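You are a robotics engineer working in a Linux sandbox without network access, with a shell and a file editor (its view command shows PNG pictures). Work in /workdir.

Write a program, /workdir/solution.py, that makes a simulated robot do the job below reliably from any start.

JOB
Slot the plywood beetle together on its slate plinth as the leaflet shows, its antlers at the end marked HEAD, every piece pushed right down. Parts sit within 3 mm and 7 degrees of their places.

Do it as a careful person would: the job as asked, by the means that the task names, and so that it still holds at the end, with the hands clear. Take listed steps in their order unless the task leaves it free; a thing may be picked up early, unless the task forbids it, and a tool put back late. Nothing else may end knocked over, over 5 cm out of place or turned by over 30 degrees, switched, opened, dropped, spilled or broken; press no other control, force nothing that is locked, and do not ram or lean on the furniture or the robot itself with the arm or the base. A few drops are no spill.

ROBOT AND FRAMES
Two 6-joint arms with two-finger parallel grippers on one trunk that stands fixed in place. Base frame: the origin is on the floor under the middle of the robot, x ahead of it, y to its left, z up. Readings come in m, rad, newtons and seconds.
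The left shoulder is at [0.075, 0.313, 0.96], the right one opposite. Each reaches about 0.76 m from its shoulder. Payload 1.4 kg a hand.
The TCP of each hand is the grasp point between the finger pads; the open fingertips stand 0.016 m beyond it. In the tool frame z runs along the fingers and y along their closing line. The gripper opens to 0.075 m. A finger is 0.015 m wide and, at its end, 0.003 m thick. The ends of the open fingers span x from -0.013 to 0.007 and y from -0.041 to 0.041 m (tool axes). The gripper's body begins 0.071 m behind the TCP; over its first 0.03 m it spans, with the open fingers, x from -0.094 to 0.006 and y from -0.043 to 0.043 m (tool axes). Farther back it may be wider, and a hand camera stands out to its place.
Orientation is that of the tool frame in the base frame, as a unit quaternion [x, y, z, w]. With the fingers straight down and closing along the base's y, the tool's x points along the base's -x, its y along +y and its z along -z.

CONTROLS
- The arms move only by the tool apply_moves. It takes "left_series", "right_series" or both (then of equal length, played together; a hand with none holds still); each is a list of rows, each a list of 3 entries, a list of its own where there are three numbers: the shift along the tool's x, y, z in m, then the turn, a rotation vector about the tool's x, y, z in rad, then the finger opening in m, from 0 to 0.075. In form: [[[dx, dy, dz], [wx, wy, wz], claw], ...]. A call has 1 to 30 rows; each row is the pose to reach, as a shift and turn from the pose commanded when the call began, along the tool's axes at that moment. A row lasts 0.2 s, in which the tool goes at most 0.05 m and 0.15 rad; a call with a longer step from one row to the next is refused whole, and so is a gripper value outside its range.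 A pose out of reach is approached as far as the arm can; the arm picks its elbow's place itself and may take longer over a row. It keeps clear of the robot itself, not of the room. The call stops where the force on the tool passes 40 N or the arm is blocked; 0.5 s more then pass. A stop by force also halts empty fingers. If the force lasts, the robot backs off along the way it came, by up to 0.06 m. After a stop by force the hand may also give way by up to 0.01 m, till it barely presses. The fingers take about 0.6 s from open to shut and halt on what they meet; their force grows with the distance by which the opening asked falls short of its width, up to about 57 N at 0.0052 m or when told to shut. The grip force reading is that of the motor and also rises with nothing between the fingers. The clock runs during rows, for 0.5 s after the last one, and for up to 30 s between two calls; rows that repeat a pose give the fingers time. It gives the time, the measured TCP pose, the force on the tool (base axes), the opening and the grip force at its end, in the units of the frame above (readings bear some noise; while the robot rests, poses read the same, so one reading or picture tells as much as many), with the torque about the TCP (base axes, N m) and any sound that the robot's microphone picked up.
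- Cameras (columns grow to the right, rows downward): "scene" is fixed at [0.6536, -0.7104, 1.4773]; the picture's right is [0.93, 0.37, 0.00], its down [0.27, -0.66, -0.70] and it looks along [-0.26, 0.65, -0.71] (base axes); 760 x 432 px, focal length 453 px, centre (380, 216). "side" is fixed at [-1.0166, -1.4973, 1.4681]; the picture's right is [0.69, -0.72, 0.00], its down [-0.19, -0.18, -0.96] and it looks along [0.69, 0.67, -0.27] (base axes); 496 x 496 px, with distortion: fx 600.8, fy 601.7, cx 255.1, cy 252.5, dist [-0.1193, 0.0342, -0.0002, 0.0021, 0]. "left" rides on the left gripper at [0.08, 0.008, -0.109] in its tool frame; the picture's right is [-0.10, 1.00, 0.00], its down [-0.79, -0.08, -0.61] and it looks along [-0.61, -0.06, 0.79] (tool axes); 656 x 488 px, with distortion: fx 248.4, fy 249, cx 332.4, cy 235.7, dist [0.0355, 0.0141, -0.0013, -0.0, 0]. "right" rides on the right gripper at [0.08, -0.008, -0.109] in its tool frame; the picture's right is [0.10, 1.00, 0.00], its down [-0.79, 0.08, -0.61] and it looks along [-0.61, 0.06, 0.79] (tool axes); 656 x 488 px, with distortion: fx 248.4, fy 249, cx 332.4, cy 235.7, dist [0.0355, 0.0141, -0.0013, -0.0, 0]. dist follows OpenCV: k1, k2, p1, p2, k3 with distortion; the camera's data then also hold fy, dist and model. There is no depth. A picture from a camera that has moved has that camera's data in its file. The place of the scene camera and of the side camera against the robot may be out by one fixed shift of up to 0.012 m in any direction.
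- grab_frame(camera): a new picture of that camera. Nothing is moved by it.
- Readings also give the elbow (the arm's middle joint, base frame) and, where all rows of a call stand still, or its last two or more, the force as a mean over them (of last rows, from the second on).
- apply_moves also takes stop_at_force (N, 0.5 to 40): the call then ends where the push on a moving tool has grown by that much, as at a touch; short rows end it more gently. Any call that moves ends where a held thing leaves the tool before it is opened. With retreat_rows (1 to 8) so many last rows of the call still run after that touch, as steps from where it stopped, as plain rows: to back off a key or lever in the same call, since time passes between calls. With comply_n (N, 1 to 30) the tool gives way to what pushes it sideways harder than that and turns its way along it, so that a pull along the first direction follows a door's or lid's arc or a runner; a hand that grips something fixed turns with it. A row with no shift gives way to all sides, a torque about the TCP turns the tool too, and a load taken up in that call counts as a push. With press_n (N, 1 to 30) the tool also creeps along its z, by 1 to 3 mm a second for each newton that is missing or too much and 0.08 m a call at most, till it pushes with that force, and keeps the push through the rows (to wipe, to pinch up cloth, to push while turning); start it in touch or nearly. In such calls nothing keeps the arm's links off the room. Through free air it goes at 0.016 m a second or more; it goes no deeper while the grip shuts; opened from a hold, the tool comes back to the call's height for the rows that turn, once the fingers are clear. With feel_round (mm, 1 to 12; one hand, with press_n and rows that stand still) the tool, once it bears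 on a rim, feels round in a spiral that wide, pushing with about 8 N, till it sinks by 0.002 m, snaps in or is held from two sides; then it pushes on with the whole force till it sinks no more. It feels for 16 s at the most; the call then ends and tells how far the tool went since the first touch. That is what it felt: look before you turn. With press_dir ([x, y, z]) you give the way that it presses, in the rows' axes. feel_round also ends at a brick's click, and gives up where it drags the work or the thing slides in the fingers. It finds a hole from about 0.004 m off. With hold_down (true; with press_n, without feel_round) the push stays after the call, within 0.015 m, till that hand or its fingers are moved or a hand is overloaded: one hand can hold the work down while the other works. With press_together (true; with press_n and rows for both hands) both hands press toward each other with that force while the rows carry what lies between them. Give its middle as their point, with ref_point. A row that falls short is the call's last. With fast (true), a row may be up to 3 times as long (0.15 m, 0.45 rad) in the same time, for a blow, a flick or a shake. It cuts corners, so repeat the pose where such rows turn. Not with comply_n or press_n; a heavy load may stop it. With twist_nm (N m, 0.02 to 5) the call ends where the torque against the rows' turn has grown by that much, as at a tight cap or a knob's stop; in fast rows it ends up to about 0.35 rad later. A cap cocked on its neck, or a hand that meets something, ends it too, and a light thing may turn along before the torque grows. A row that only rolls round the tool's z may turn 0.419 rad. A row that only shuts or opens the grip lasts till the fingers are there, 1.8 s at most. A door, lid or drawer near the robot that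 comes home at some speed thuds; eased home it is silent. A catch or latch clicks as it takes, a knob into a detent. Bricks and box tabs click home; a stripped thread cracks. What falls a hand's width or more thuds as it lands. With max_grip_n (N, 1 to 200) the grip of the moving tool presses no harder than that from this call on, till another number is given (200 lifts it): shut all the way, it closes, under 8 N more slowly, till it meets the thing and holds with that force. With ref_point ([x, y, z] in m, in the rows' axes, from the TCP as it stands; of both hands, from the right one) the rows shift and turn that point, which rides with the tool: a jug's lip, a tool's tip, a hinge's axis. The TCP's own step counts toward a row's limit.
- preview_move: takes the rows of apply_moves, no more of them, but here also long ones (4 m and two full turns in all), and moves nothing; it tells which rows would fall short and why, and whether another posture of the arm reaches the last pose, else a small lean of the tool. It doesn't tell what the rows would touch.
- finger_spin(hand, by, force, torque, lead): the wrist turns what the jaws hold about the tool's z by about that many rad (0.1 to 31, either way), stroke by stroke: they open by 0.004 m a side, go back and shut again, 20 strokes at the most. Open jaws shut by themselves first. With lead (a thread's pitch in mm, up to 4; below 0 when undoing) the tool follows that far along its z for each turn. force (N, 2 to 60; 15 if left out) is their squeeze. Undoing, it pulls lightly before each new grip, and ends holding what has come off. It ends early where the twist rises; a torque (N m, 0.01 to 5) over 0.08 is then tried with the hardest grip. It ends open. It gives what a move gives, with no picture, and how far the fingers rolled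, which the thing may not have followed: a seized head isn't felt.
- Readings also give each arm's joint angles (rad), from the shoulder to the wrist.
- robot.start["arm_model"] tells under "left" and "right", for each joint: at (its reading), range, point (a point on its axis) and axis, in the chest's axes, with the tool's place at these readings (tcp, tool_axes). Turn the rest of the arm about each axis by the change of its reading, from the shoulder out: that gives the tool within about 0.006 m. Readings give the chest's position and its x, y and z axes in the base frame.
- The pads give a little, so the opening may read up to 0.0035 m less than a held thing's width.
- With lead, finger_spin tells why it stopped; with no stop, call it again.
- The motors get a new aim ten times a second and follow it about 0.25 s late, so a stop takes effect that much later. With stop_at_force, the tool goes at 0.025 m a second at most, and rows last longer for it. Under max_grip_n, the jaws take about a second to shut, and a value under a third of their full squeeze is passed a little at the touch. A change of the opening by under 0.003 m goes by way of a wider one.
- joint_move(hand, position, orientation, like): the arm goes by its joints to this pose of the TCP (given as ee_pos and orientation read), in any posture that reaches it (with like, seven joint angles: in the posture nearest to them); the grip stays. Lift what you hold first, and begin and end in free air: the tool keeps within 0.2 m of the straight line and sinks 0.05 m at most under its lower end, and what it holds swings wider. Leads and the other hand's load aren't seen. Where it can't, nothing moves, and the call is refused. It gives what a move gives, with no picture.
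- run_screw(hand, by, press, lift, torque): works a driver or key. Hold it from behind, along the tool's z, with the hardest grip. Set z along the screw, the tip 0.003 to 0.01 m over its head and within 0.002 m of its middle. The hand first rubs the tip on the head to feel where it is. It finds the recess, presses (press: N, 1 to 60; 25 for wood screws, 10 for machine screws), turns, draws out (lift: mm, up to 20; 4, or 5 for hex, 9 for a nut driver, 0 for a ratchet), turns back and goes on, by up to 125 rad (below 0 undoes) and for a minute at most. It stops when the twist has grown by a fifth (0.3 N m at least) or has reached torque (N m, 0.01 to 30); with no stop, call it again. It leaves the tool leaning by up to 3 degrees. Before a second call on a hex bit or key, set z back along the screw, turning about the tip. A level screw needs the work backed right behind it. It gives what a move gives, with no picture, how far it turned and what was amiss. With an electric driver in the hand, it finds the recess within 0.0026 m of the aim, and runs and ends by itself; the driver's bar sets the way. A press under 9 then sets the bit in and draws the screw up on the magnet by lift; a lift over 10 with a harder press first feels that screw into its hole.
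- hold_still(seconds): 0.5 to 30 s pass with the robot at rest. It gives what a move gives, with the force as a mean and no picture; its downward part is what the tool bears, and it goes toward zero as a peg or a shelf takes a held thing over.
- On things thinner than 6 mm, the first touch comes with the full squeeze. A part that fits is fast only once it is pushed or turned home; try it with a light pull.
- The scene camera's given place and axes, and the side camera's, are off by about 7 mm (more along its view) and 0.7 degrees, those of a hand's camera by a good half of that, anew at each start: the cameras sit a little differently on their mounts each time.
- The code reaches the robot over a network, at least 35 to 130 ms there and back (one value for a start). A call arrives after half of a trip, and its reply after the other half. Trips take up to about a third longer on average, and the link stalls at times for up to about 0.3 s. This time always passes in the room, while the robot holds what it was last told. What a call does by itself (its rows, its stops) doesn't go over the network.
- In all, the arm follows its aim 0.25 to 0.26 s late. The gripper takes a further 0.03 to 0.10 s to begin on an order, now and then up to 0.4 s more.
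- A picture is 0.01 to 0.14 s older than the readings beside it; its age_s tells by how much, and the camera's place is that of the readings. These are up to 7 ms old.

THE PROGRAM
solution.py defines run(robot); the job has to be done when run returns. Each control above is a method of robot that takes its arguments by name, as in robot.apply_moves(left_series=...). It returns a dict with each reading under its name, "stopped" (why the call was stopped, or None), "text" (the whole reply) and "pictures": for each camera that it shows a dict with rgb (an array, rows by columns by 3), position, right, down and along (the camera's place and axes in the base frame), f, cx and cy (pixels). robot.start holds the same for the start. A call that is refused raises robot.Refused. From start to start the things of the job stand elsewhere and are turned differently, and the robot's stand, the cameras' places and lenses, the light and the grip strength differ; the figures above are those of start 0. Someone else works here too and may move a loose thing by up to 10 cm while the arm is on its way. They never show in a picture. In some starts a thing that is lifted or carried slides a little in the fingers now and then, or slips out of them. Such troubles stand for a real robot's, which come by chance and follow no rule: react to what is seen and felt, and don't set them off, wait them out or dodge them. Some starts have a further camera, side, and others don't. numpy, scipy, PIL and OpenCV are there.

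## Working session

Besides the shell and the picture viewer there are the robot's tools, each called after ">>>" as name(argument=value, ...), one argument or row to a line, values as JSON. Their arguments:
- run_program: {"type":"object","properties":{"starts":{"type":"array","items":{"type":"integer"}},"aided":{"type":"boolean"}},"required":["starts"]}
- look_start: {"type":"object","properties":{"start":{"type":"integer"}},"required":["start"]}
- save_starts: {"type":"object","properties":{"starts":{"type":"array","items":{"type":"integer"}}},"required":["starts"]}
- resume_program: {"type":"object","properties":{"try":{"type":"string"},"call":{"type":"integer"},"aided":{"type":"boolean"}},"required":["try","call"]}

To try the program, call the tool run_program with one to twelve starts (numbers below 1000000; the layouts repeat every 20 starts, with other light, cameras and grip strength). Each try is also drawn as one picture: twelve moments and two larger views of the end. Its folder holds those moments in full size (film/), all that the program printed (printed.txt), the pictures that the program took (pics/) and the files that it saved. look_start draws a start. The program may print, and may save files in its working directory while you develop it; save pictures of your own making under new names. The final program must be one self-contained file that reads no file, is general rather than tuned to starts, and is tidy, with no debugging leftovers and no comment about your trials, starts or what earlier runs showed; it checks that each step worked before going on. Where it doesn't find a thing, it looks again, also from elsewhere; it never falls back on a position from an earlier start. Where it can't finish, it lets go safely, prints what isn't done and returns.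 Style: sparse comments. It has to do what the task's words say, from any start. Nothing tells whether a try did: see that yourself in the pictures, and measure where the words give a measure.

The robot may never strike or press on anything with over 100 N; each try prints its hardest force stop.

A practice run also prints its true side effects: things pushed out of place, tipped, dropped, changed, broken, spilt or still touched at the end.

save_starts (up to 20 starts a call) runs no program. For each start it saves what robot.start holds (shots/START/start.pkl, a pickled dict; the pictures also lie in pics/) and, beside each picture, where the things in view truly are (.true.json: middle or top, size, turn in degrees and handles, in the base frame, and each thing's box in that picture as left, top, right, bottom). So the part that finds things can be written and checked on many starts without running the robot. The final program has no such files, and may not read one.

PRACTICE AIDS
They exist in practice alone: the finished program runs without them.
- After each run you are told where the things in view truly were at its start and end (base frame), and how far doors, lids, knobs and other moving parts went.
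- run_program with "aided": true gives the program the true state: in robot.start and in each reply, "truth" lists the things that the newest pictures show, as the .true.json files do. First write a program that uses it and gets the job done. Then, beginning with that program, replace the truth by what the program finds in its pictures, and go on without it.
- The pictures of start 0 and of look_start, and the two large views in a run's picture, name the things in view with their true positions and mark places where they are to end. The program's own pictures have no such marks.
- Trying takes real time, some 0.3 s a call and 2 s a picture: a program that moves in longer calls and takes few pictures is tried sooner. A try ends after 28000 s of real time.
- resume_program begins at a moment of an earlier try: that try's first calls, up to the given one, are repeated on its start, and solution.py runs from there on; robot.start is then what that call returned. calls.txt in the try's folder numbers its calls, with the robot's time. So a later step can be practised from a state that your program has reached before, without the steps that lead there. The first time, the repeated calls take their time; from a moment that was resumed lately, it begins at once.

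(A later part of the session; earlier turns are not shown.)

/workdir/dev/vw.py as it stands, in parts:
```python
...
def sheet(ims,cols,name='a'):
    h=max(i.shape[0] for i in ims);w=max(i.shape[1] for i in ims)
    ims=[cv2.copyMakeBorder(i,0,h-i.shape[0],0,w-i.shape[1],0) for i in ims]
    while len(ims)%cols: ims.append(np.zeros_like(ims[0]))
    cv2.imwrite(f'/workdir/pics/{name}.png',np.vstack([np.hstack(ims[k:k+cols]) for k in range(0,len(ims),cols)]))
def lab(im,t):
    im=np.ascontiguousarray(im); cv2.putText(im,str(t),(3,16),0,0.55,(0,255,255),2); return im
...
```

>>> run_program(
  starts=[243,244,246,247,248,251,253,254,255,256,257,258],
  aided=true,
)

```text
start 243: the program ran to its end; ended at 970 s after 464 calls; force stops 0; side effects: none; picture: runs/028_start243/film.png
truly, at the start (base frame, m): slate plinth middle [0.405, 0.01, 0.746], turned -100.0 degrees; leg arch middle [0.285, -0.225, 0.774], turned -90.0 degrees; leg arch middle [0.355, -0.225, 0.774], turned -90.0 degrees; leg arch middle [0.425, -0.225, 0.774], turned -90.0 degrees; beetle spine middle [0.5, -0.28, 0.778], turned -90.0 degrees; antlers middle [0.505, 0.37, 0.78], turned -90.0 degrees; head piece middle [0.31, 0.37, 0.765], turned -90.0 degrees; neck shield middle [0.44, 0.37, 0.768], turned -90.0 degrees; middle rib middle [0.285, 0.25, 0.769], turned -90.0 degrees; large rib middle [0.395, 0.25, 0.774], turned -90.0 degrees; large rib middle [0.45, 0.25, 0.774], turned -90.0 degrees; large rib middle [0.505, 0.25, 0.774], turned -90.0 degrees; middle rib middle [0.34, 0.25, 0.769], turned -90.0 degrees; tail rib middle [0.375, 0.37, 0.765], turned -90.0 degrees; wing case middle [0.355, -0.36, 0.769], turned -90.0 degrees; wing case middle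 [0.425, -0.36, 0.769], turned -90.0 degrees
truly, at the end (base frame, m): slate plinth middle [0.405, 0.01, 0.746], turned -100.0 degrees; leg arch middle [0.407, 0.024, 0.77], turned 170.0 degrees; leg arch middle [0.417, 0.079, 0.77], turned 170.0 degrees; leg arch middle [0.393, -0.059, 0.77], turned 170.0 degrees; beetle spine middle [0.405, 0.01, 0.803], turned -100.0 degrees; antlers middle [0.424, 0.12, 0.828], turned 169.0 degrees; head piece middle [0.419, 0.093, 0.812], turned 170.0 degrees; neck shield middle [0.415, 0.065, 0.816], turned -10.0 degrees; middle rib middle [0.41, 0.038, 0.817], turned 170.0 degrees; large rib middle [0.405, 0.01, 0.821], turned -9.0 degrees; large rib middle [0.4, -0.017, 0.821], turned 171.0 degrees; large rib middle [0.395, -0.045, 0.821], turned -9.0 degrees; middle rib middle [0.39, -0.072, 0.817], turned -10.0 degrees; tail rib middle [0.385, -0.1, 0.812], turned 169.0 degrees; wing case middle [0.373, -0.013, 0.836], turned 80.0 degrees; wing case middle [0.427, -0.022, 0.836], turned 80.0 degrees
The beetle is built, with every piece right down.

start 244: the program ran to its end; ended at 970 s after 475 calls; force stops 0; side effects: none; picture: runs/028_start244/film.png
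truly, at the start (base frame, m): slate plinth middle [0.319, 0.029, 0.746], turned 70.0 degrees; leg arch middle [0.235, -0.225, 0.774], turned -90.0 degrees; leg arch middle [0.305, -0.225, 0.774], turned -90.0 degrees; leg arch middle [0.375, -0.225, 0.774], turned -90.0 degrees; beetle spine middle [0.45, -0.28, 0.778], turned -90.0 degrees; antlers middle [0.455, 0.37, 0.78], turned -90.0 degrees; head piece middle [0.26, 0.37, 0.765], turned -90.0 degrees; neck shield middle [0.39, 0.37, 0.768], turned -90.0 degrees; middle rib middle [0.235, 0.25, 0.769], turned -90.0 degrees; large rib middle [0.345, 0.25, 0.774], turned -90.0 degrees; large rib middle [0.4, 0.25, 0.774], turned -90.0 degrees; large rib middle [0.455, 0.25, 0.774], turned -90.0 degrees; middle rib middle [0.29, 0.25, 0.769], turned -90.0 degrees; tail rib middle [0.325, 0.37, 0.765], turned -90.0 degrees; wing case middle [0.305, -0.36, 0.769], turned -90.0 degrees; wing case middle [0.375, -0.36, 0.769], turned -90.0 degrees
truly, at the end (base frame, m): slate plinth middle [0.319, 0.029, 0.746], turned 70.0 degrees; leg arch middle [0.314, 0.016, 0.77], turned -20.0 degrees; leg arch middle [0.295, -0.037, 0.77], turned -20.0 degrees; leg arch middle [0.343, 0.094, 0.77], turned -20.0 degrees; beetle spine middle [0.319, 0.029, 0.803], turned 70.0 degrees; antlers middle [0.28, -0.076, 0.828], turned -20.0 degrees; head piece middle [0.29, -0.05, 0.812], turned 160.0 degrees; neck shield middle [0.299, -0.024, 0.816], turned -20.0 degrees; middle rib middle [0.309, 0.003, 0.817], turned -20.0 degrees; large rib middle [0.318, 0.029, 0.821], turned -18.0 degrees; large rib middle [0.328, 0.055, 0.821], turned -19.0 degrees; large rib middle [0.338, 0.081, 0.821], turned -19.0 degrees; middle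 rib middle [0.348, 0.108, 0.817], turned -20.0 degrees; tail rib middle [0.357, 0.134, 0.812], turned -20.0 degrees; wing case middle [0.354, 0.046, 0.836], turned 70.0 degrees; wing case middle [0.303, 0.064, 0.836], turned 70.0 degrees
The beetle is built, with every piece right down.

start 246: the program ran to its end; ended at 1020 s after 483 calls; force stops 0; side effects: none; picture: runs/028_start246/film.png
truly, at the start (base frame, m): slate plinth middle [0.377, 0.069, 0.746], turned -87.0 degrees; leg arch middle [0.285, -0.175, 0.774], turned -90.0 degrees; leg arch middle [0.355, -0.175, 0.774], turned -90.0 degrees; leg arch middle [0.425, -0.175, 0.774], turned -90.0 degrees; beetle spine middle [0.5, -0.23, 0.778], turned -90.0 degrees; antlers middle [0.505, 0.42, 0.78], turned -90.0 degrees; head piece middle [0.31, 0.42, 0.765], turned -90.0 degrees; neck shield middle [0.44, 0.42, 0.768], turned -90.0 degrees; middle rib middle [0.285, 0.3, 0.769], turned -90.0 degrees; large rib middle [0.395, 0.3, 0.774], turned -90.0 degrees; large rib middle [0.45, 0.3, 0.774], turned -90.0 degrees; large rib middle [0.505, 0.3, 0.774], turned -90.0 degrees; middle rib middle [0.34, 0.3, 0.769], turned -90.0 degrees; tail rib middle [0.375, 0.42, 0.765], turned -90.0 degrees; wing case middle [0.355, -0.31, 0.769], turned -90.0 degrees; wing case middle [0.425, -0.31, 0.769], turned -90.0 degrees
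truly, at the end (base frame, m): slate plinth middle [0.377, 0.069, 0.746], turned -87.0 degrees; leg arch middle [0.375, 0.083, 0.77], turned -177.0 degrees; leg arch middle [0.373, 0.139, 0.77], turned -177.0 degrees; leg arch middle [0.381, -0.001, 0.77], turned -177.0 degrees; beetle spine middle [0.376, 0.069, 0.803], turned -87.0 degrees; antlers middle [0.37, 0.181, 0.828], turned -177.0 degrees; head piece middle [0.372, 0.153, 0.812], turned -177.0 degrees; neck shield middle [0.373, 0.125, 0.816], turned -177.0 degrees; middle rib middle [0.375, 0.097, 0.817], turned -177.0 degrees; large rib middle [0.376, 0.069, 0.821], turned 3.0 degrees; large rib middle [0.378, 0.041, 0.821], turned 3.0 degrees; large rib middle [0.38, 0.013, 0.821], turned -176.0 degrees; middle rib middle [0.381, -0.015, 0.817], turned -177.0 degrees; tail rib middle [0.383, -0.043, 0.812], turned -177.0 degrees; wing case middle [0.351, 0.04, 0.836], turned 93.0 degrees; wing case middle [0.405, 0.043, 0.836], turned 93.0 degrees
The beetle is built, with every piece right down.

start 247: the program ran to its end; ended at 1314 s after 602 calls; force stops 0; side effects: none; picture: runs/028_start247/film.png
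truly, at the start (base frame, m): slate plinth middle [0.469, 0.128, 0.746], turned 171.0 degrees; leg arch middle [0.385, -0.175, 0.774], turned -90.0 degrees; leg arch middle [0.455, -0.175, 0.774], turned -90.0 degrees; leg arch middle [0.525, -0.175, 0.774], turned -90.0 degrees; beetle spine middle [0.6, -0.23, 0.778], turned -90.0 degrees; antlers middle [0.605, 0.42, 0.78], turned -90.0 degrees; head piece middle [0.41, 0.42, 0.765], turned -90.0 degrees; neck shield middle [0.54, 0.42, 0.768], turned -90.0 degrees; middle rib middle [0.385, 0.3, 0.769], turned -90.0 degrees; large rib middle [0.495, 0.3, 0.774], turned -90.0 degrees; large rib middle [0.55, 0.3, 0.774], turned -90.0 degrees; large rib middle [0.605, 0.3, 0.774], turned -90.0 degrees; middle rib middle [0.44, 0.3, 0.769], turned -90.0 degrees; tail rib middle [0.475, 0.42, 0.765], turned -90.0 degrees; wing case middle [0.455, -0.31, 0.769], turned -90.0 degrees; wing case middle [0.525, -0.31, 0.769], turned -90.0 degrees
truly, at the end (base frame, m): slate plinth middle [0.431, 0.13, 0.746], turned 170.0 degrees; leg arch middle [0.445, 0.127, 0.77], turned -100.0 degrees; leg arch middle [0.501, 0.117, 0.77], turned -100.0 degrees; leg arch middle [0.363, 0.141, 0.77], turned -100.0 degrees; beetle spine middle [0.432, 0.129, 0.803], turned 170.0 degrees; antlers middle [0.543, 0.11, 0.828], turned 80.0 degrees; head piece middle [0.515, 0.115, 0.812], turned 80.0 degrees; neck shield middle [0.487, 0.12, 0.816], turned 80.0 degrees; middle rib middle [0.46, 0.124, 0.817], turned 80.0 degrees; large rib middle [0.432, 0.129, 0.821], turned 80.0 degrees; large rib middle [0.404, 0.134, 0.821], turned 80.0 degrees; large rib middle [0.377, 0.138, 0.821], turned 80.0 degrees; middle rib middle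 [0.349, 0.143, 0.817], turned 80.0 degrees; tail rib middle [0.322, 0.148, 0.812], turned 80.0 degrees; wing case middle [0.4, 0.107, 0.836], turned -10.0 degrees; wing case middle [0.409, 0.16, 0.836], turned -9.0 degrees
The beetle is built, with every piece right down.

start 248: the program ran to its end; ended at 1361 s after 631 calls; force stops 0; side effects: none; picture: runs/028_start248/film.png
truly, at the start (base frame, m): slate plinth middle [0.491, -0.039, 0.746], turned -80.0 degrees; leg arch middle [0.385, -0.275, 0.774], turned -90.0 degrees; leg arch middle [0.455, -0.275, 0.774], turned -90.0 degrees; leg arch middle [0.525, -0.275, 0.774], turned -90.0 degrees; beetle spine middle [0.6, -0.33, 0.778], turned -90.0 degrees; antlers middle [0.605, 0.32, 0.78], turned -90.0 degrees; head piece middle [0.41, 0.32, 0.765], turned -90.0 degrees; neck shield middle [0.54, 0.32, 0.768], turned -90.0 degrees; middle rib middle [0.385, 0.2, 0.769], turned -90.0 degrees; large rib middle [0.495, 0.2, 0.774], turned -90.0 degrees; large rib middle [0.55, 0.2, 0.774], turned -90.0 degrees; large rib middle [0.605, 0.2, 0.774], turned -90.0 degrees; middle rib middle [0.44, 0.2, 0.769], turned -90.0 degrees; tail rib middle [0.475, 0.32, 0.765], turned -90.0 degrees; wing case middle [0.455, -0.41, 0.769], turned -90.0 degrees; wing case middle [0.525, -0.41, 0.769], turned -90.0 degrees
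truly, at the end (base frame, m): slate plinth middle [0.491, -0.038, 0.746], turned -80.0 degrees; leg arch middle [0.489, -0.024, 0.77], turned -170.0 degrees; leg arch middle [0.48, 0.031, 0.77], turned -170.0 degrees; leg arch middle [0.503, -0.107, 0.77], turned -170.0 degrees; beetle spine middle [0.492, -0.037, 0.803], turned -80.0 degrees; antlers middle [0.473, 0.073, 0.828], turned -170.0 degrees; head piece middle [0.478, 0.045, 0.812], turned -170.0 degrees; neck shield middle [0.482, 0.018, 0.816], turned -170.0 degrees; middle rib middle [0.487, -0.01, 0.817], turned 10.0 degrees; large rib middle [0.491, -0.037, 0.821], turned 10.0 degrees; large rib middle [0.496, -0.065, 0.821], turned 10.0 degrees; large rib middle [0.501, -0.092, 0.821], turned -169.0 degrees; middle rib middle [0.506, -0.12, 0.817], turned -170.0 degrees; tail rib middle [0.51, -0.147, 0.812], turned -170.0 degrees; wing case middle [0.47, -0.07, 0.836], turned 100.0 degrees; wing case middle [0.523, -0.06, 0.836], turned 100.0 degrees
The beetle is built, with every piece right down.

start 251: the program ran to its end; ended at 950 s after 479 calls; force stops 0; side effects: none; picture: runs/028_start251/film.png
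truly, at the start (base frame, m): slate plinth middle [0.419, 0.044, 0.746], turned 26.0 degrees; leg arch middle [0.335, -0.225, 0.774], turned -90.0 degrees; leg arch middle [0.405, -0.225, 0.774], turned -90.0 degrees; leg arch middle [0.475, -0.225, 0.774], turned -90.0 degrees; beetle spine middle [0.55, -0.28, 0.778], turned -90.0 degrees; antlers middle [0.555, 0.37, 0.78], turned -90.0 degrees; head piece middle [0.36, 0.37, 0.765], turned -90.0 degrees; neck shield middle [0.49, 0.37, 0.768], turned -90.0 degrees; middle rib middle [0.335, 0.25, 0.769], turned -90.0 degrees; large rib middle [0.445, 0.25, 0.774], turned -90.0 degrees; large rib middle [0.5, 0.25, 0.774], turned -90.0 degrees; large rib middle [0.555, 0.25, 0.774], turned -90.0 degrees; middle rib middle [0.39, 0.25, 0.769], turned -90.0 degrees; tail rib middle [0.425, 0.37, 0.765], turned -90.0 degrees; wing case middle [0.405, -0.36, 0.769], turned -90.0 degrees; wing case middle [0.475, -0.36, 0.769], turned -90.0 degrees
truly, at the end (base frame, m): slate plinth middle [0.419, 0.044, 0.746], turned 26.0 degrees; leg arch middle [0.407, 0.039, 0.77], turned -64.0 degrees; leg arch middle [0.356, 0.014, 0.77], turned -64.0 degrees; leg arch middle [0.482, 0.076, 0.77], turned -64.0 degrees; beetle spine middle [0.419, 0.045, 0.804], turned 26.0 degrees; antlers middle [0.319, -0.004, 0.828], turned -64.0 degrees; head piece middle [0.344, 0.008, 0.812], turned -64.0 degrees; neck shield middle [0.369, 0.021, 0.816], turned -64.0 degrees; middle rib middle [0.394, 0.033, 0.817], turned -64.0 degrees; large rib middle [0.419, 0.045, 0.822], turned 117.0 degrees; large rib middle [0.445, 0.057, 0.822], turned -64.0 degrees; large rib middle [0.47, 0.07, 0.822], turned -64.0 degrees; middle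 rib middle [0.494, 0.082, 0.817], turned -64.0 degrees; tail rib middle [0.52, 0.094, 0.813], turned -64.0 degrees; wing case middle [0.457, 0.033, 0.837], turned 26.0 degrees; wing case middle [0.432, 0.082, 0.837], turned 26.0 degrees
The beetle is built, with every piece right down.

start 253: the program ran to its end; ended at 127 s after 47 calls; force stops 0; side effects: none; picture: runs/028_start253/film.png
truly, at the start (base frame, m): slate plinth middle [0.468, 0.078, 0.746], turned -91.0 degrees; leg arch middle [0.335, -0.175, 0.774], turned -90.0 degrees; leg arch middle [0.405, -0.175, 0.774], turned -90.0 degrees; leg arch middle [0.475, -0.175, 0.774], turned -90.0 degrees; beetle spine middle [0.55, -0.23, 0.778], turned -90.0 degrees; antlers middle [0.555, 0.42, 0.78], turned -90.0 degrees; head piece middle [0.36, 0.42, 0.765], turned -90.0 degrees; neck shield middle [0.49, 0.42, 0.768], turned -90.0 degrees; middle rib middle [0.335, 0.3, 0.769], turned -90.0 degrees; large rib middle [0.445, 0.3, 0.774], turned -90.0 degrees; large rib middle [0.5, 0.3, 0.774], turned -90.0 degrees; large rib middle [0.555, 0.3, 0.774], turned -90.0 degrees; middle rib middle [0.39, 0.3, 0.769], turned -90.0 degrees; tail rib middle [0.425, 0.42, 0.765], turned -90.0 degrees; wing case middle [0.405, -0.31, 0.769], turned -90.0 degrees; wing case middle [0.475, -0.31, 0.769], turned -90.0 degrees
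truly, at the end (base frame, m): slate plinth middle [0.468, 0.078, 0.746], turned -91.0 degrees; leg arch middle [0.335, -0.175, 0.774], turned -90.0 degrees; leg arch middle [0.405, -0.175, 0.774], turned -90.0 degrees; leg arch middle [0.475, -0.175, 0.774], turned -90.0 degrees; beetle spine middle [0.55, -0.23, 0.778], turned -90.0 degrees; antlers middle [0.555, 0.42, 0.78], turned -90.0 degrees; head piece middle [0.36, 0.42, 0.765], turned -90.0 degrees; neck shield middle [0.49, 0.42, 0.768], turned -90.0 degrees; middle rib middle [0.335, 0.3, 0.769], turned -90.0 degrees; large rib middle [0.445, 0.3, 0.774], turned -90.0 degrees; large rib middle [0.5, 0.3, 0.774], turned -90.0 degrees; large rib middle [0.555, 0.3, 0.774], turned -90.0 degrees; middle rib middle [0.39, 0.3, 0.769], turned -90.0 degrees; tail rib middle [0.425, 0.42, 0.765], turned -90.0 degrees; wing case middle [0.405, -0.31, 0.769], turned -90.0 degrees; wing case middle [0.475, -0.31, 0.769], turned -90.0 degrees
Stopped: the leg arch is not to be found. Not done: leg arch, leg arch, leg arch, spine, large rib, large rib, large rib, middle rib, middle rib, neck shield, tail rib, antlers, head piece, wing case, wing case, name plate.

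start 254: the program ran to its end; ended at 964 s after 449 calls; force stops 0; side effects: none; picture: runs/028_start254/film.png
truly, at the start (base frame, m): slate plinth middle [0.392, 0.005, 0.746], turned -93.0 degrees; leg arch middle [0.285, -0.225, 0.774], turned -90.0 degrees; leg arch middle [0.355, -0.225, 0.774], turned -90.0 degrees; leg arch middle [0.425, -0.225, 0.774], turned -90.0 degrees; beetle spine middle [0.5, -0.28, 0.778], turned -90.0 degrees; antlers middle [0.505, 0.37, 0.78], turned -90.0 degrees; head piece middle [0.31, 0.37, 0.765], turned -90.0 degrees; neck shield middle [0.44, 0.37, 0.768], turned -90.0 degrees; middle rib middle [0.285, 0.25, 0.769], turned -90.0 degrees; large rib middle [0.395, 0.25, 0.774], turned -90.0 degrees; large rib middle [0.45, 0.25, 0.774], turned -90.0 degrees; large rib middle [0.505, 0.25, 0.774], turned -90.0 degrees; middle rib middle [0.34, 0.25, 0.769], turned -90.0 degrees; tail rib middle [0.375, 0.37, 0.765], turned -90.0 degrees; wing case middle [0.355, -0.36, 0.769], turned -90.0 degrees; wing case middle [0.425, -0.36, 0.769], turned -90.0 degrees
truly, at the end (base frame, m): slate plinth middle [0.392, 0.005, 0.746], turned -93.0 degrees; leg arch middle [0.393, 0.019, 0.77], turned 177.0 degrees; leg arch middle [0.396, 0.075, 0.77], turned 177.0 degrees; leg arch middle [0.389, -0.064, 0.77], turned 177.0 degrees; beetle spine middle [0.392, 0.005, 0.803], turned -93.0 degrees; antlers middle [0.398, 0.117, 0.828], turned 178.0 degrees; head piece middle [0.397, 0.089, 0.812], turned 177.0 degrees; neck shield middle [0.395, 0.061, 0.816], turned -3.0 degrees; middle rib middle [0.394, 0.033, 0.817], turned 177.0 degrees; large rib middle [0.392, 0.005, 0.821], turned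 177.0 degrees; large rib middle [0.391, -0.023, 0.821], turned -4.0 degrees; large rib middle [0.389, -0.05, 0.821], turned -4.0 degrees; middle rib middle [0.388, -0.078, 0.817], turned -8.0 degrees; tail rib middle [0.386, -0.106, 0.812], turned 172.0 degrees; wing case middle [0.364, -0.021, 0.836], turned 86.0 degrees; wing case middle [0.418, -0.024, 0.836], turned 87.0 degrees
The beetle is built, with every piece right down.

start 255: the program ran to its end; ended at 916 s after 447 calls; force stops 0; side effects: none; picture: runs/028_start255/film.png
truly, at the start (base frame, m): slate plinth middle [0.426, 0.015, 0.746], turned -88.0 degrees; leg arch middle [0.335, -0.225, 0.774], turned -90.0 degrees; leg arch middle [0.405, -0.225, 0.774], turned -90.0 degrees; leg arch middle [0.475, -0.225, 0.774], turned -90.0 degrees; beetle spine middle [0.55, -0.28, 0.778], turned -90.0 degrees; antlers middle [0.555, 0.37, 0.78], turned -90.0 degrees; head piece middle [0.36, 0.37, 0.765], turned -90.0 degrees; neck shield middle [0.49, 0.37, 0.768], turned -90.0 degrees; middle rib middle [0.335, 0.25, 0.769], turned -90.0 degrees; large rib middle [0.445, 0.25, 0.774], turned -90.0 degrees; large rib middle [0.5, 0.25, 0.774], turned -90.0 degrees; large rib middle [0.555, 0.25, 0.774], turned -90.0 degrees; middle rib middle [0.39, 0.25, 0.769], turned -90.0 degrees; tail rib middle [0.425, 0.37, 0.765], turned -90.0 degrees; wing case middle [0.405, -0.36, 0.769], turned -90.0 degrees; wing case middle [0.475, -0.36, 0.769], turned -90.0 degrees
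truly, at the end (base frame, m): slate plinth middle [0.426, 0.015, 0.746], turned -88.0 degrees; leg arch middle [0.425, 0.029, 0.77], turned -178.0 degrees; leg arch middle [0.422, 0.085, 0.77], turned -178.0 degrees; leg arch middle [0.429, -0.055, 0.77], turned -178.0 degrees; beetle spine middle [0.425, 0.015, 0.803], turned -87.0 degrees; antlers middle [0.421, 0.127, 0.828], turned 3.0 degrees; head piece middle [0.421, 0.099, 0.812], turned -177.0 degrees; neck shield middle [0.423, 0.071, 0.816], turned 3.0 degrees; middle rib middle [0.424, 0.043, 0.817], turned 3.0 degrees; large rib middle [0.425, 0.016, 0.821], turned -176.0 degrees; large rib middle [0.427, -0.012, 0.821], turned -176.0 degrees; large rib middle [0.428, -0.04, 0.821], turned 3.0 degrees; middle rib middle [0.429, -0.068, 0.817], turned 2.0 degrees; tail rib middle [0.43, -0.097, 0.812], turned 178.0 degrees; wing case middle [0.4, -0.014, 0.836], turned 92.0 degrees; wing case middle [0.454, -0.011, 0.836], turned 93.0 degrees
The beetle is built, with every piece right down.

start 256: the program ran to its end; ended at 859 s after 411 calls; force stops 0; side effects: none; picture: runs/028_start256/film.png
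truly, at the start (base frame, m): slate plinth middle [0.478, -0.094, 0.746], turned -178.0 degrees; leg arch middle [0.385, -0.275, 0.774], turned -90.0 degrees; leg arch middle [0.455, -0.275, 0.774], turned -90.0 degrees; leg arch middle [0.525, -0.275, 0.774], turned -90.0 degrees; beetle spine middle [0.6, -0.33, 0.778], turned -90.0 degrees; antlers middle [0.605, 0.32, 0.78], turned -90.0 degrees; head piece middle [0.41, 0.32, 0.765], turned -90.0 degrees; neck shield middle [0.54, 0.32, 0.768], turned -90.0 degrees; middle rib middle [0.385, 0.2, 0.769], turned -90.0 degrees; large rib middle [0.495, 0.2, 0.774], turned -90.0 degrees; large rib middle [0.55, 0.2, 0.774], turned -90.0 degrees; large rib middle [0.605, 0.2, 0.774], turned -90.0 degrees; middle rib middle [0.44, 0.2, 0.769], turned -90.0 degrees; tail rib middle [0.475, 0.32, 0.765], turned -90.0 degrees; wing case middle [0.455, -0.41, 0.769], turned -90.0 degrees; wing case middle [0.525, -0.41, 0.769], turned -90.0 degrees
truly, at the end (base frame, m): slate plinth middle [0.44, -0.096, 0.746], turned -178.0 degrees; leg arch middle [0.454, -0.096, 0.77], turned 92.0 degrees; leg arch middle [0.51, -0.094, 0.77], turned 92.0 degrees; leg arch middle [0.37, -0.098, 0.77], turned 92.0 degrees; beetle spine middle [0.44, -0.096, 0.803], turned -178.0 degrees; antlers middle [0.605, 0.32, 0.78], turned -90.0 degrees; head piece middle [0.41, 0.32, 0.765], turned -90.0 degrees; neck shield middle [0.54, 0.32, 0.768], turned -90.0 degrees; middle rib middle [0.385, 0.2, 0.769], turned -90.0 degrees; large rib middle [0.44, -0.096, 0.821], turned -88.0 degrees; large rib middle [0.497, 0.055, 0.768], turned -92.0 degrees; large rib middle [0.605, 0.2, 0.774], turned -90.0 degrees; middle rib middle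 [0.44, 0.2, 0.769], turned -90.0 degrees; tail rib middle [0.475, 0.32, 0.765], turned -90.0 degrees; wing case middle [0.455, -0.41, 0.769], turned -90.0 degrees; wing case middle [0.525, -0.41, 0.769], turned -90.0 degrees
Stopped: the large rib is not to be found. Not done: large rib, large rib, middle rib, middle rib, neck shield, tail rib, antlers, head piece, wing case, wing case, name plate.

start 257: the program ran to its end; ended at 1066 s after 513 calls; force stops 0; side effects: none; picture: runs/028_start257/film.png
truly, at the start (base frame, m): slate plinth middle [0.467, 0.003, 0.746], turned -177.0 degrees; leg arch middle [0.385, -0.275, 0.774], turned -90.0 degrees; leg arch middle [0.455, -0.275, 0.774], turned -90.0 degrees; leg arch middle [0.525, -0.275, 0.774], turned -90.0 degrees; beetle spine middle [0.6, -0.33, 0.778], turned -90.0 degrees; antlers middle [0.605, 0.32, 0.78], turned -90.0 degrees; head piece middle [0.41, 0.32, 0.765], turned -90.0 degrees; neck shield middle [0.54, 0.32, 0.768], turned -90.0 degrees; middle rib middle [0.385, 0.2, 0.769], turned -90.0 degrees; large rib middle [0.495, 0.2, 0.774], turned -90.0 degrees; large rib middle [0.55, 0.2, 0.774], turned -90.0 degrees; large rib middle [0.605, 0.2, 0.774], turned -90.0 degrees; middle rib middle [0.44, 0.2, 0.769], turned -90.0 degrees; tail rib middle [0.475, 0.32, 0.765], turned -90.0 degrees; wing case middle [0.455, -0.41, 0.769], turned -90.0 degrees; wing case middle [0.525, -0.41, 0.769], turned -90.0 degrees
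truly, at the end (base frame, m): slate plinth middle [0.438, 0.003, 0.746], turned -177.0 degrees; leg arch middle [0.452, 0.004, 0.77], turned 93.0 degrees; leg arch middle [0.508, 0.007, 0.77], turned -87.0 degrees; leg arch middle [0.369, 0.0, 0.77], turned 93.0 degrees; beetle spine middle [0.438, 0.003, 0.803], turned -177.0 degrees; antlers middle [0.55, 0.008, 0.828], turned 97.0 degrees; head piece middle [0.522, 0.007, 0.812], turned 93.0 degrees; neck shield middle [0.494, 0.006, 0.816], turned -87.0 degrees; middle rib middle [0.467, 0.005, 0.817], turned -87.0 degrees; large rib middle [0.438, 0.003, 0.821], turned -87.0 degrees; large rib middle [0.41, 0.002, 0.821], turned 93.0 degrees; large rib middle [0.382, 0.0, 0.821], turned 93.0 degrees; middle rib middle [0.355, -0.001, 0.817], turned 92.0 degrees; tail rib middle [0.327, -0.002, 0.812], turned 93.0 degrees; wing case middle [0.409, 0.029, 0.836], turned 3.0 degrees; wing case middle [0.412, -0.026, 0.836], turned 3.0 degrees
The beetle is built, with every piece right down.

start 258: the program ran to its end; ended at 1045 s after 503 calls; force stops 0; side effects: none; picture: runs/028_start258/film.png
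truly, at the start (base frame, m): slate plinth middle [0.39, 0.008, 0.746], turned -93.0 degrees; leg arch middle [0.335, -0.225, 0.774], turned -90.0 degrees; leg arch middle [0.405, -0.225, 0.774], turned -90.0 degrees; leg arch middle [0.475, -0.225, 0.774], turned -90.0 degrees; beetle spine middle [0.55, -0.28, 0.778], turned -90.0 degrees; antlers middle [0.555, 0.37, 0.78], turned -90.0 degrees; head piece middle [0.36, 0.37, 0.765], turned -90.0 degrees; neck shield middle [0.49, 0.37, 0.768], turned -90.0 degrees; middle rib middle [0.335, 0.25, 0.769], turned -90.0 degrees; large rib middle [0.445, 0.25, 0.774], turned -90.0 degrees; large rib middle [0.5, 0.25, 0.774], turned -90.0 degrees; large rib middle [0.555, 0.25, 0.774], turned -90.0 degrees; middle rib middle [0.39, 0.25, 0.769], turned -90.0 degrees; tail rib middle [0.425, 0.37, 0.765], turned -90.0 degrees; wing case middle [0.405, -0.36, 0.769], turned -90.0 degrees; wing case middle [0.475, -0.36, 0.769], turned -90.0 degrees
truly, at the end (base frame, m): slate plinth middle [0.391, 0.008, 0.746], turned -93.0 degrees; leg arch middle [0.392, 0.022, 0.77], turned 177.0 degrees; leg arch middle [0.395, 0.078, 0.77], turned 177.0 degrees; leg arch middle [0.387, -0.062, 0.77], turned 177.0 degrees; beetle spine middle [0.391, 0.008, 0.803], turned -93.0 degrees; antlers middle [0.398, 0.12, 0.828], turned -3.0 degrees; head piece middle [0.396, 0.092, 0.812], turned 177.0 degrees; neck shield middle [0.394, 0.064, 0.816], turned 177.0 degrees; middle rib middle [0.392, 0.036, 0.817], turned 177.0 degrees; large rib middle [0.391, 0.008, 0.821], turned -3.0 degrees; large rib middle [0.389, -0.02, 0.821], turned 176.0 degrees; large rib middle [0.388, -0.048, 0.821], turned 177.0 degrees; middle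 rib middle [0.386, -0.076, 0.817], turned 176.0 degrees; tail rib middle [0.385, -0.104, 0.812], turned 176.0 degrees; wing case middle [0.362, -0.018, 0.836], turned 86.0 degrees; wing case middle [0.417, -0.021, 0.836], turned 87.0 degrees
The beetle is built, with every piece right down.
```

```bash
cd /workdir; dev/sm 028; dev/lg 028_start253 170
```

```text
== 028_start243 2164 s  16 call 455 cpu 85
leg p2 w1 | leg p2 w1 R | leg p3 w3 R R | spine p1 w0 | large p1 w0 | large p1 w0 | large p1 w0 | middle p1 w0 R | middle p1 w0 | neck p1 w0 R | tail p1 w0 | antlers p1 w0 | head p1 w0 R | wing p1 w0 R | wing p1 w0 R | name p1 w5 R R | 
2164 END The beetle is built, with every piece right down.
== 028_start244 2139 s  16 call 465 cpu 78
leg p1 w3 | leg p3 w6 R | leg p2 w3 R | spine p1 w0 | large p1 w0 | large p1 w0 | large p1 w0 | middle p1 w0 | middle p1 w0 R R | neck p1 w0 R | tail p1 w0 R R | antlers p1 w0 | head p1 w0 R | wing p1 w0 R | wing p1 w0 R | name p1 w1 R R R R R | 
2139 END The beetle is built, with every piece right down.
== 028_start246 2259 s  16 call 474 cpu 85
leg p1 w3 | leg p2 w5 | leg p3 w8 R | spine p1 w0 | large p1 w0 | large p1 w0 | large p1 w0 R | middle p1 w0 R | middle p1 w0 R | neck p1 w0 R | tail p1 w0 R | antlers p1 w0 | head p1 w0 R | wing p1 w0 R R | wing p1 w0 R R | name p2 w5 R R R R R | 
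2259 END The beetle is built, with every piece right down.
== 028_start247 2742 s  16 call 593 cpu 128
leg p1 w0 R | leg p1 w1 R | leg p1 w0 R | spine/3 p1 w0 | large p1 w0 | large p1 w0 | large/6 p1 w0 R | middle p1 w0 | middle p1 w0 R | neck p1 w0 R | tail p1 w0 R R | antlers/6 p1 w0 R | head p0 w0 R | head p0 w0 R | head p1 w0 | wing p3 w0 | wing p1 w0 R R | wing p1 w0 R | name(relay) p0 w0 | name p1 w5 R R R R R | 
1817 !! out of reach
2248 !! out of reach
2742 END The beetle is built, with every piece right down.
== 028_start248 3084 s  16 call 622 cpu 145
leg p1 w1 R | leg p2 w2 R R R | leg p1 w0 R | spine/6 p1 w0 | large p1 w0 | large p1 w0 R | large p1 w0 | middle p1 w0 | middle/3 p1 w0 | neck p1 w0 R | tail(relay) p0 w0 R | tail p1 w0 R | antlers/9 p1 w0 R | head p1 w0 R | wing p14 w0 R R R R R R | wing p3 w2 R R | wing p1 w0 R | name p1 w3 R R R R R R R | 
3084 END The beetle is built, with every piece right down.
== 028_start251 2127 s  16 call 469 cpu 90
leg p2 w4 R R | leg p1 w3 R | leg/6 p1 w2 R | spine p1 w0 | large p1 w0 R | large p1 w0 | large p1 w0 | middle p1 w0 | middle p1 w0 | neck p1 w0 R | tail p1 w0 | antlers p1 w0 | head p1 w0 | wing p1 w0 R R | wing p1 w0 R R R | name p2 w6 R R R | 
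2127 END The beetle is built, with every piece right down.
== 028_start253  307 s  0 call 33 cpu 41
leg p0 w0 R R R R | 
 307 END Stopped: the leg arch is not to be found. Not done: leg arch, leg arch, leg arch, spine, large rib, large rib, large rib, middle rib, middle 
== 028_start254 2122 s  16 call 439 cpu 95
leg p1 w1 R R R | leg p1 w3 R | leg p1 w4 | spine p1 w0 | large p1 w0 R | large p1 w0 | large p1 w0 | middle p1 w0 R | middle p1 w0 | neck p1 w0 R | tail p1 w0 R | antlers p1 w0 | head p1 w0 R | wing p1 w0 R R | wing p1 w0 R R | name p1 w1 R | 
2122 END The beetle is built, with every piece right down.
== 028_start255 2036 s  16 call 438 cpu 81
leg p1 w2 R | leg p1 w2 | leg p2 w5 | spine p1 w0 | large p1 w0 | large p1 w0 R | large/3 p1 w0 | middle p1 w0 | middle p1 w0 | neck p1 w0 | tail p1 w0 | antlers p1 w0 | head p1 w0 R | wing p1 w0 R | wing p1 w0 R | name p1 w0 R R | 
2036 END The beetle is built, with every piece right down.
== 028_start256 2113 s  5 call 388 cpu 97
leg p14 w44 R R R R R R R R R R R R R R | leg p2 w2 | leg p1 w0 R | leg p3 w5 R | spine/6 p2 w0 | large p2 w0 | large p0 w0 R R | 
2072 !! apply_moves 397 heard: thud stopped in row 20 (left hand): the held thing left the tool; the commanded pose is now the measured one
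2072 !! slipped large rib
2113 END Stopped: the large rib is not to be found. Not done: large rib, large rib, middle rib, middle rib, neck shield, tail rib, antlers, head piece
== 028_start257 2307 s  16 call 503 cpu 91
leg p1 w2 R | leg p1 w0 R R | leg p1 w3 R | spine/9 p1 w0 | large p1 w0 | large p1 w0 R | large/6 p1 w0 | middle p1 w0 | middle p1 w0 R | neck p1 w0 | tail p1 w0 R | antlers/9 p1 w0 | head p1 w0 | wing p1 w0 R R | wing p1 w0 R | name p3 w8 R R R R R R | 
1606 !! apply_moves 349 left hand out of reach, approached as far as the arm can: row 8 (row 8: the arm would meet the other arm; shor
1609 !! held up [ 179.   227.  -269.1  767.5  283.1 2719.1]
2307 END The beetle is built, with every piece right down.
== 028_start258 2434 s  16 call 494 cpu 126
leg p3 w7 R R R | leg p2 w2 | leg p2 w0 R R R R R R | spine p1 w0 | large p1 w0 R | large p2 w0 | large p1 w0 | middle p1 w0 R | middle p2 w0 R | neck p1 w0 R | tail p1 w1 R | antlers p1 w0 | head p1 w0 R | wing p1 w1 R | wing p1 w0 | name p1 w5 R | 
2434 END The beetle is built, with every piece right down.
  17 survey 0 left ['plinth']
  35 survey 0 right ['plinth']
  51 survey 1 left ['rack']
  66 survey 1 right []
  85 survey 2 left []
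 110 survey 2 right []
 149 survey 3 left ['plinth']
 188 survey 3 right []
 207 survey 4 left ['rack', 'rack']
 223 survey 4 right []
 223 ##### 0 call 33 cpu 41
 224 ===== leg arch left True cost 1.7 lean 0 tilt 24 [-14.4   0.   47.2] 
 251 refit leg arch -21.4 0.18 [ 9.7 -0.1  0.  67.5  0.2 -2.2]
 251 LOOK 1 l grasp 0.17/2005 rack 0.20/1010 leg arch 0.11/210 leg arch 0.02/229 leg arch 0.17/239 spine 0.31/181 name plate 0.01/41 wing case 0.13/73
 260 watch 2.6 [-1.2 -0.6  0.8  0.8  0.7 -1.6]
 279 refit leg arch 9.1 0.19 [-9.3  0.1 -0.   8.4 -0.5 -2. ]
 279 LOOK 2 l seek 0.25/1762 rack 0.23/732 leg arch 0.10/231 leg arch 0.22/148 leg arch 0.28/82 spine 0.21/110 wing case 0.25/126 wing case 0.28/96
 294 watch 2.3 [ 0.4 -1.7  2.1  0.6 -0.3  0.5]
 305 refit plinth 21.4 0.19 [  4.2 -10.5   0.7   0.3  -0.4 -10. ]
 307 refit leg arch 24.1 0.22 [ -27.1   -0.1   -0.  -157.3   -1.1    1.8]
 307 LOOK 3 r seek 0.15/1785 rack 0.19/872 leg arch 0.10/190 leg arch 0.09/125 leg arch 0.07/76 spine 0.02/83 name plate 0.18/72 wing case 0.13/96 plinth 0.18/230
 307 END Stopped: the leg arch is not to be found. Not done: leg arch, leg arch, leg arch, spine, large rib, large rib, large rib, middle rib, middle rib, neck shield, ta
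```

```bash
cd /workdir; dev/lg 028_start256 170 | awk '/##### 5/{p=1} p'
```

```text
2038 ##### 5 call 388 cpu 97
2038 ===== large rib left True cost 0.8 lean 0 tilt 18 [-20.2   0.   42.8] 
2047 LOOK 67 l grasp 0.51/1318
2050 grasp miss [-0.   0.9 -0.5] [-0.5  0.9  0.   0.   0.   0. ]
2052 in [0.1 0.7 0.2] [1.2 0.2 2.6]
2055 width 0.0052
2072 !! apply_moves 397 heard: thud stopped in row 20 (left hand): the held thing left the tool; the commanded pose is now the measured one
2072 !! slipped large rib
2076 watch 3.0 [-0.4 -1.3  1.8  0.3  0.  -0.4]
2088 refit large rib -0.2 0.07 [ 7.8 -0.1 -0.  40.8 -0.1  1. ]
2088 LOOK 68 l seek 0.61/1234 large rib 0.05/102
2095 watch 3.7 [ 1.1 -0.8  1.   0.5 -0.3  0.5]
2113 refit large rib 6.4 0.05 [-23.5  -0.1   0.    7.9   0.3  -0.4]
2113 LOOK 69 r seek 0.55/680 large rib 0.07/67
2113 END Stopped: the large rib is not to be found. Not done: large rib, large rib, middle rib, middle rib, neck shield, tail rib, antlers, head piece, wing case, wing ca
```

```bash
cd /workdir; ls runs/028_start253/pics | head -40; dev/py <<'EOF'
fs=sorted(f for f in os.listdir('/workdir/runs/028_start253/pics') if f.endswith('png') and not f.startswith('000'))
import re
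calls=open('/workdir/runs/028_start253/calls.txt').read();print(calls[:600])
EOF
```

```text
000_left.json
000_left.png
000_right.json
000_right.png
000_scene.json
000_scene.png
000_side.json
000_side.png
004_left.json
004_left.png
009_right.json
009_right.png
013_left.json
013_left.png
017_right.json
017_right.png
021_left.json
021_left.png
025_right.json
025_right.png
029_left.json
029_left.png
034_right.json
034_right.png
038_left.json
038_left.png
042_right.json
042_right.png
046_left.json
046_left.png
053_left.json
053_left.png
060_right.json
060_right.png
1 0.9 s joint_move
2 2.5 s apply_moves
3 3.5 s hold_still
4 3.6 s grab_frame
5 8.9 s joint_move
6 11.1 s apply_moves
7 12.1 s hold_still
8 12.2 s grab_frame
9 17.4 s apply_moves
10 18.5 s hold_still
11 18.5 s grab_frame
12 24.1 s apply_moves
13 25.2 s hold_still
14 25.2 s grab_frame
15 30.5 s apply_moves
16 31.5 s hold_still
17 31.6 s grab_frame
18 38.1 s apply_moves
19 39.1 s hold_still
20 39.2 s grab_frame
21 44.9 s apply_moves
22 46.0 s hold_still
23 46.0 s grab_frame
24 54.3 s apply_moves
25 56.3 s apply_moves
26 57.4 s hold_still
27 57.4 s grab_frame
28 63.7 s apply_moves
29 64.8 s hold_s
```

```bash
cd /workdir; dev/lg 028_start256 150 | awk '/##### 0/{p=1} /##### 1/{p=0} p' | grep -v wiggled | head -70
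```

```text
 210 ##### 0 call 27 cpu 36
 212 ===== leg arch right True cost 0.7 lean 0 tilt 0 [-6.  0. 47.] 
 232 LOOK 1 r grasp 0.56/1921
 239 grasp miss [ 0.6  0.2 -1.1] [0. 0. 0. 0. 0. 0.]
 243 in [ 0.1 -0.6  0.9] [ 0.6 -1.   2.3]
 247 width 0.0056
 278 watch 6.2 [-0.8 -1.7  2.2  0.  -0.5 -0.3]
 296 LOOK 2 l observe 0.59/1024 held 0.45/106 [  2.6   0.   -2.8   0.4 108.2   1.2] true [-5.4  8.8  1.7]
 302 refit plinth 46.7 0.22 [ -7.    4.4   0.4  -0.9   0.9 -19.2]
 302 LOOK 3 r observe 0.21/547 held 0.44/147 [  2.6   0.   -2.8   0.4 108.2   1.2] rack 0.20/69 plinth 0.11/331 true [-4.9  9.5  2.3]
 312 peck [ 0.4 -1.   7.9 -4.8  2.1  1. ] [ 0.6 -0.3  4.4] [0. 0. 0. 0. 0. 0.]
 315 nudge [ 0.7 -1.1  7.5 -6.3  0.8  1. ] [3.4 0.6 6.3]
 321 refit plinth 76.5 0.27 [-8.1  5.7  0.3 -2.6  0.3 -7.5]
 321 LOOK 4 r enter 0.33/508 held 0.44/153 [  2.6   0.   -2.8   0.4 108.2   1.2] plinth 0.27/340 true [-5.5  9.5 -0.5]
 321 seen [ 0.8 -1.2  7.6 -6.3  0.8  1. ]
 357 peck [ 0.8  0.7  5.4  1.1  1.4 -3.8] [2.7 0.9 6.3] [ 0.5 -0.   0.   0.   0.   0.4]
 360 nudge [ 0.3  0.5  5.2 -0.2  2.9 -4. ] [5.4 4.  7.6]
 364 LOOK 5 l enter 0.59/978 held 0.46/96 [ 3.2  0.  -4.2  1.2 87.8  1.8] true [-5.2  9.4  1.8]
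 370 refit plinth 59.1 0.23 [-5.9  5.1  0.3 -3.7 -1.  -1.4]
 370 LOOK 6 r enter 0.19/552 held 0.42/114 [ 3.2  0.  -4.2  1.2 87.8  1.8] plinth 0.12/425 true [-5.3  9.4  1.8]
 370 seen [  1.8   1.5   3.6   2.  -17.   -2.3]
 406 peck [-1.6  0.7  4.8  1.6  1.4  1.7] [ 0.6 -1.   4.8] [ 0.3  0.4  0.   0.   0.  -1.1]
 408 nudge [-1.6  0.5  3.8 -1.1  1.7  1.7] [3.1 0.4 7.3]
 416 refit plinth 33.9 0.26 [-6.7  2.6  0.6 -0.2 -2.2  8.5]
 416 LOOK 7 r enter 0.30/561 held 0.41/117 [ 3.2  0.  -4.2  1.2 87.8  1.8] plinth 0.26/402 true [-4.5  9.   2.6]
 416 seen [-1.3  0.2  3.7 -2.7  0.4  1.8]
 455 peck [ 0.  -0.8  3.7 -1.   1.7  1.7] [ 1.1 -0.5  6.3] [-0.3 -0.1  0.   0.   0.  -0.4]
 459 nudge [ 0.2 -1.   3.5 -2.5  0.4  1.7] [3.2 0.5 7.5]
 466 refit plinth 34.7 0.24 [-6.8  3.3  0.7 -1.  -2.2 10.9]
 466 LOOK 8 r enter 0.26/575 held 0.40/138 [ 3.2  0.  -4.2  1.2 87.8  1.8] plinth 0.21/414 true [-5.8  9.4  1.9]
 466 seen [ 0.3 -1.1  3.5 -2.5  0.4  1.7]
 503 peck [1.3 1.4 3.8 0.9 2.8 2.3] [ 0.1 -0.2  5.1] [ 0.  -0.2  0.   0.   0.   0.2]
 506 nudge [ 0.8  1.3  3.4 -3.1  4.5  2.7] [4.9 2.7 7.4]
 512 LOOK 9 l enter 0.60/982 held 0.49/105 [ 3.6  0.  -3.8  1.7 65.5  2.6] true [-4.6  8.5  1.9]
 522 refit plinth 38.3 0.23 [-6.7  4.1  0.6 -2.3 -2.8  6.7]
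 523 refit leg arch 4.0 0.43 [  0.8   0.   -1.5  -1.4 -24.2  -1.3]
 523 LOOK 10 r enter 0.26/551 held 0.43/142 [ 3.6  0.  -3.8  1.7 65.5  2.6] plinth 0.20/404 true [-4.6  8.5  1.9]
 523 seen [  1.8   1.8   3.8  -1.7 -18.    4.5]
 602 peck [ 0.8  0.5  4.4  2.   0.4 -2.7] [-1.1 -0.6  3.2] [-0.2  0.6  0.   0.   0.   1.2]
 607 down [ 0.8  0.4  4.1 -0.8  0.7 -2.6] [ 0.4 -0.3  5.2]
 611 pressed [ 1.9  1.8  2.5  3.  -3.9 -2.1] [ 4.2  1.8 14. ]
 621 LOOK 11 l settled 0.60/979 held 0.45/98 [ 4.7  0.  -2.8  2.2 53.1  2.8] true [-4.2  9.   1.1]
 621 seen [  1.2   1.7   4.5   2.  -14.1  -6.5]
 645 pressed [  1.9   2.9   3.1  10.6 -13.7 -10.5] [-2.1 -1.5 12.8]
 654 LOOK 12 l settled 0.60/986 held 0.46/99 [ 5.6  0.  -1.6  2.8 41.4  4.3] true [-2.3  7.2  0.7]
 654 seen [  2.5   3.9   5.   10.2 -23.4  -7.1]
 666 peck [ 0.2 -0.2  6.1 -4.2 -2.7 -3.7] [ 0.3 -0.4  5.5] [-0.2  0.6  0.   0.   0.   1.2]
 678 refit plinth 65.3 0.24 [-6.4  4.3  0.8 -2.7 -2.8  8.5]
 680 refit leg arch 25.4 0.42 [  0.1   0.1   0.9  -1.1 -34.3   1.9]
 680 LOOK 13 r enter 0.28/547 held 0.42/133 [ 5.6  0.  -1.6  2.8 41.4  4.3] rack 0.26/60 plinth 0.23/354 true [-3.2  7.6  0.6]
 680 seen [ 0.3 -0.3  6.1 -4.2 -2.8 -3.7]
 720 peck [ 0.4  0.5  6.   3.8 -3.5  0.7] [ 0.4 -1.1  5.9] [-0.1  0.6  0.   0.   0.  -0.3]
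 725 nudge [ 0.7  0.2  5.4  2.3 -4.8  0.7] [2.6 0.7 6.6]
 731 LOOK 14 l enter 0.60/997 held 0.47/103 [ 5.4  0.1 -1.6  3.1 29.9  5.9] true [-3.6  7.6  1.7]
 741 refit plinth 21.5 0.25 [-5.2  1.9  0.1 -1.7 -2.3  7.9]
 741 LOOK 15 r enter 0.27/522 held 0.40/129 [ 5.4  0.1 -1.6  3.1 29.9  5.9] rack 0.29/43 plinth 0.22/350 true [-3.8  7.3  1.8]
 741 seen [  1.1   0.6   5.    1.5 -17.2   6.3]
 776 peck [0.  0.9 5.6 2.4 4.2 1.6] [1.4 0.3 6.4] [-0.2  0.9  0.   0.   0.  -0.1]
 781 nudge [0.3 0.8 5.3 2.4 4.2 2. ] [2.2 0.9 6.1]
 789 refit plinth 22.1 0.24 [-5.1  1.4  0.3 -1.2 -2.1  5.9]
 789 LOOK 16 r enter 0.28/557 held 0.44/134 [ 5.4  0.1 -1.6  3.1 29.9  5.9] rack 0.23/73 plinth 0.22/350 true [-2.8  7.5  1.5]
 789 seen [ 0.4  0.5  5.2 -0.7  1.7  1.9]
 847 peck [-0.6  0.6  4.7  4.7  1.5 -3.9] [3.6 1.  5.9] [-0.6  1.1  0.   0.   0.   0.6]
 850 down [-0.5  0.3  4.6  1.7 -1.  -5.5] [5.7 2.4 5.1]
 853 pressed [ 0.4  1.5  3.4  4.2 -4.1 -4.3] [ 5.2  2.9 13.5]
 856 pressed [ 0.2  1.6  3.4  2.7 -5.4 -4.3] [ 4.5  3.2 14.9]
 865 LOOK 17 l settled 0.60/975 held 0.49/98 [ 5.8  0.1 -1.7  3.2 13.8  7.2] true [-2.3  7.9  1.2]
 865 seen [  0.5   0.7   4.7   1.6 -19.1  -0.9]
 886 pressed [  1.6   6.2   3.3  12.4 -23.1 -16.9] [-0.6 -1.1 13.4]
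 894 LOOK 18 l settled 0.60/985 held 0.48/101 [ 7.   0.1 -1.3  3.4  8.3  8.4] true [-2.6  8.   1.2]
```

```bash
cd /workdir; cat dev/vw.py; cat dev/sv.py; dev/py <<'EOF'
d='/workdir/runs/028_start253/pics/'
ims=[lab(cv2.resize(cv2.imread(d+f),None,fx=.8,fy=.8,interpolation=cv2.INTER_AREA),f) for f in ['004_left.png','009_right.png','013_left.png','017_right.png','021_left.png','025_right.png']]
sheet(ims,3)
EOF
```

```text
import pickle,cv2,numpy as np
def pics(run):
    L=pickle.load(open(f'/workdir/runs/{run}/log.pkl','rb'))
    return [dict(l[4]['pictures'][l[1]],side=l[1],tag=l[2],rd=l[3],truth=l[4].get('truth')) for l in L if l[0]=='pic']
def g(a,p=0.75): return (255*(a/255.)**p).astype(np.uint8)
def sheet(ims,cols,name='a'):
    h=max(i.shape[0] for i in ims);w=max(i.shape[1] for i in ims)
    ims=[cv2.copyMakeBorder(i,0,h-i.shape[0],0,w-i.shape[1],0) for i in ims]
    while len(ims)%cols: ims.append(np.zeros_like(ims[0]))
    cv2.imwrite(f'/workdir/pics/{name}.png',np.vstack([np.hstack(ims[k:k+cols]) for k in range(0,len(ims),cols)]))
def lab(im,t):
    im=np.ascontiguousarray(im); cv2.putText(im,str(t),(3,16),0,0.55,(0,255,255),2); return im
from scipy.spatial.transform import Rotation as Rot
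def K(c): return np.array([[c['f'],0,c['cx']],[0,c.get('fy',c['f']),c['cy']],[0,0,1.]])
def campose(c): return np.array(c['position']),Rot.from_matrix(np.array([c['right'],c['down'],c['along']]).T).as_matrix()
def proj(c,X,pose=None):
    p,R=pose or campose(c)
    Y=(np.asarray(X,float)-p)@R
    x,y=Y[...,0]/Y[...,2],Y[...,1]/Y[...,2]
    k1,k2,p1,p2,k3=c.get('dist',[0]*5); r=x*x+y*y; s=1+r*(k1+r*(k2+r*k3))
    return np.stack([c['f']*(x*s+2*p1*x*y+p2*(r+2*x*x))+c['cx'],c.get('fy',c['f'])*(y*s+p1*(r+2*y*y)+2*p2*x*y)+c['cy']],-1)
def rect(c,o,ex,ey,xr,yr,res,pose=None,p=0.75):
    xs=np.arange(xr[0],xr[1],res);ys=np.arange(yr[1],yr[0],-res)
    X=np.array(o)+xs[None,:,None]*np.array(ex)+ys[:,None,None]*np.array(ey)
    U=proj(c,X,pose).astype(np.float32)
    return g(cv2.remap(c['rgb'],U[...,0],U[...,1],cv2.INTER_CUBIC)[:,:,::-1],p)
def grid(im,xr,yr,res,step=0.01,col=(255,255,0)):
    im=np.ascontiguousarray(im);o=im.copy()
    for k in range(int(np.ceil(xr[0]/step)),int(xr[1]/step)+1):
        u=int(round((k*step-xr[0])/res));cv2.line(o,(u,0),(u,im.shape[0]),col,1)
        cv2.putText(im,str(int(round(k*step*1000))),(u+1,im.shape[0]-3),0,0.35,(0,255,255),1)
    for k in range(int(np.ceil(yr[0]/step)),int(yr[1]/step)+1):
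        v=int(round((yr[1]-k*step)/res));cv2.line(o,(0,v),(im.shape[1],v),col,1)
        cv2.putText(im,str(int(round(k*step*1000))),(1,v-2),0,0.35,(0,255,255),1)
    return cv2.addWeighted(im,0.75,o,0.25,0)
from lib import *
def loadpic(path):
    c=json.load(open(path+'.json'));c['rgb']=cv2.imread(path+'.png')[:,:,::-1].copy();return c
def replay(run,verbose=True):
    d='/workdir/runs/%s/pics/'%run;st=int(run.split('start')[1])
    F=Fake(st%20);names=sorted(f[:-4] for f in os.listdir(d) if f.endswith('png') and not f.startswith('000'))[:6]
    K=Skills(F);S=K.scene
    for n in names:
        pic=loadpic(d+n);h=K.hands[n.endswith('right')];v=View(pic)
        h.tool.q=h.chain.solve(v.told@inv(h.camera.local))[0];K.belief.refresh()
        S.fit_fingers(v,h)
        yield K,h,v,n
if __name__=='__main__':
  for K,h,v,n in replay(sys.argv[1]):
    S=K.scene
    o=S.outlines(v,h,S.plinth)
    print(n,[('%.2f'%s,T[:2,3],round(yawof(T))) for s,T in o[::2]])
    for s,T in o[:2]:
        kept=K.belief.x.copy(),K.belief.P.copy(),S.plinth.local
        if not S.plinth.found: S.plinth.put(S.bench,inv(S.bench.pose)@T,ANYWHERE)
        m=S.best_match(v,h,[S.plinth],[K.belief.supposing(h.camera,S.plinth,T)],8.)
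        print('   %.2f %d %.1f'%(m.share(S.plinth),m.count(S.plinth),m.score))
        K.belief.x,K.belief.P,S.plinth.local=kept;K.belief.refresh()
    print('  found',[s.name for s in S.search(v,h)])
```

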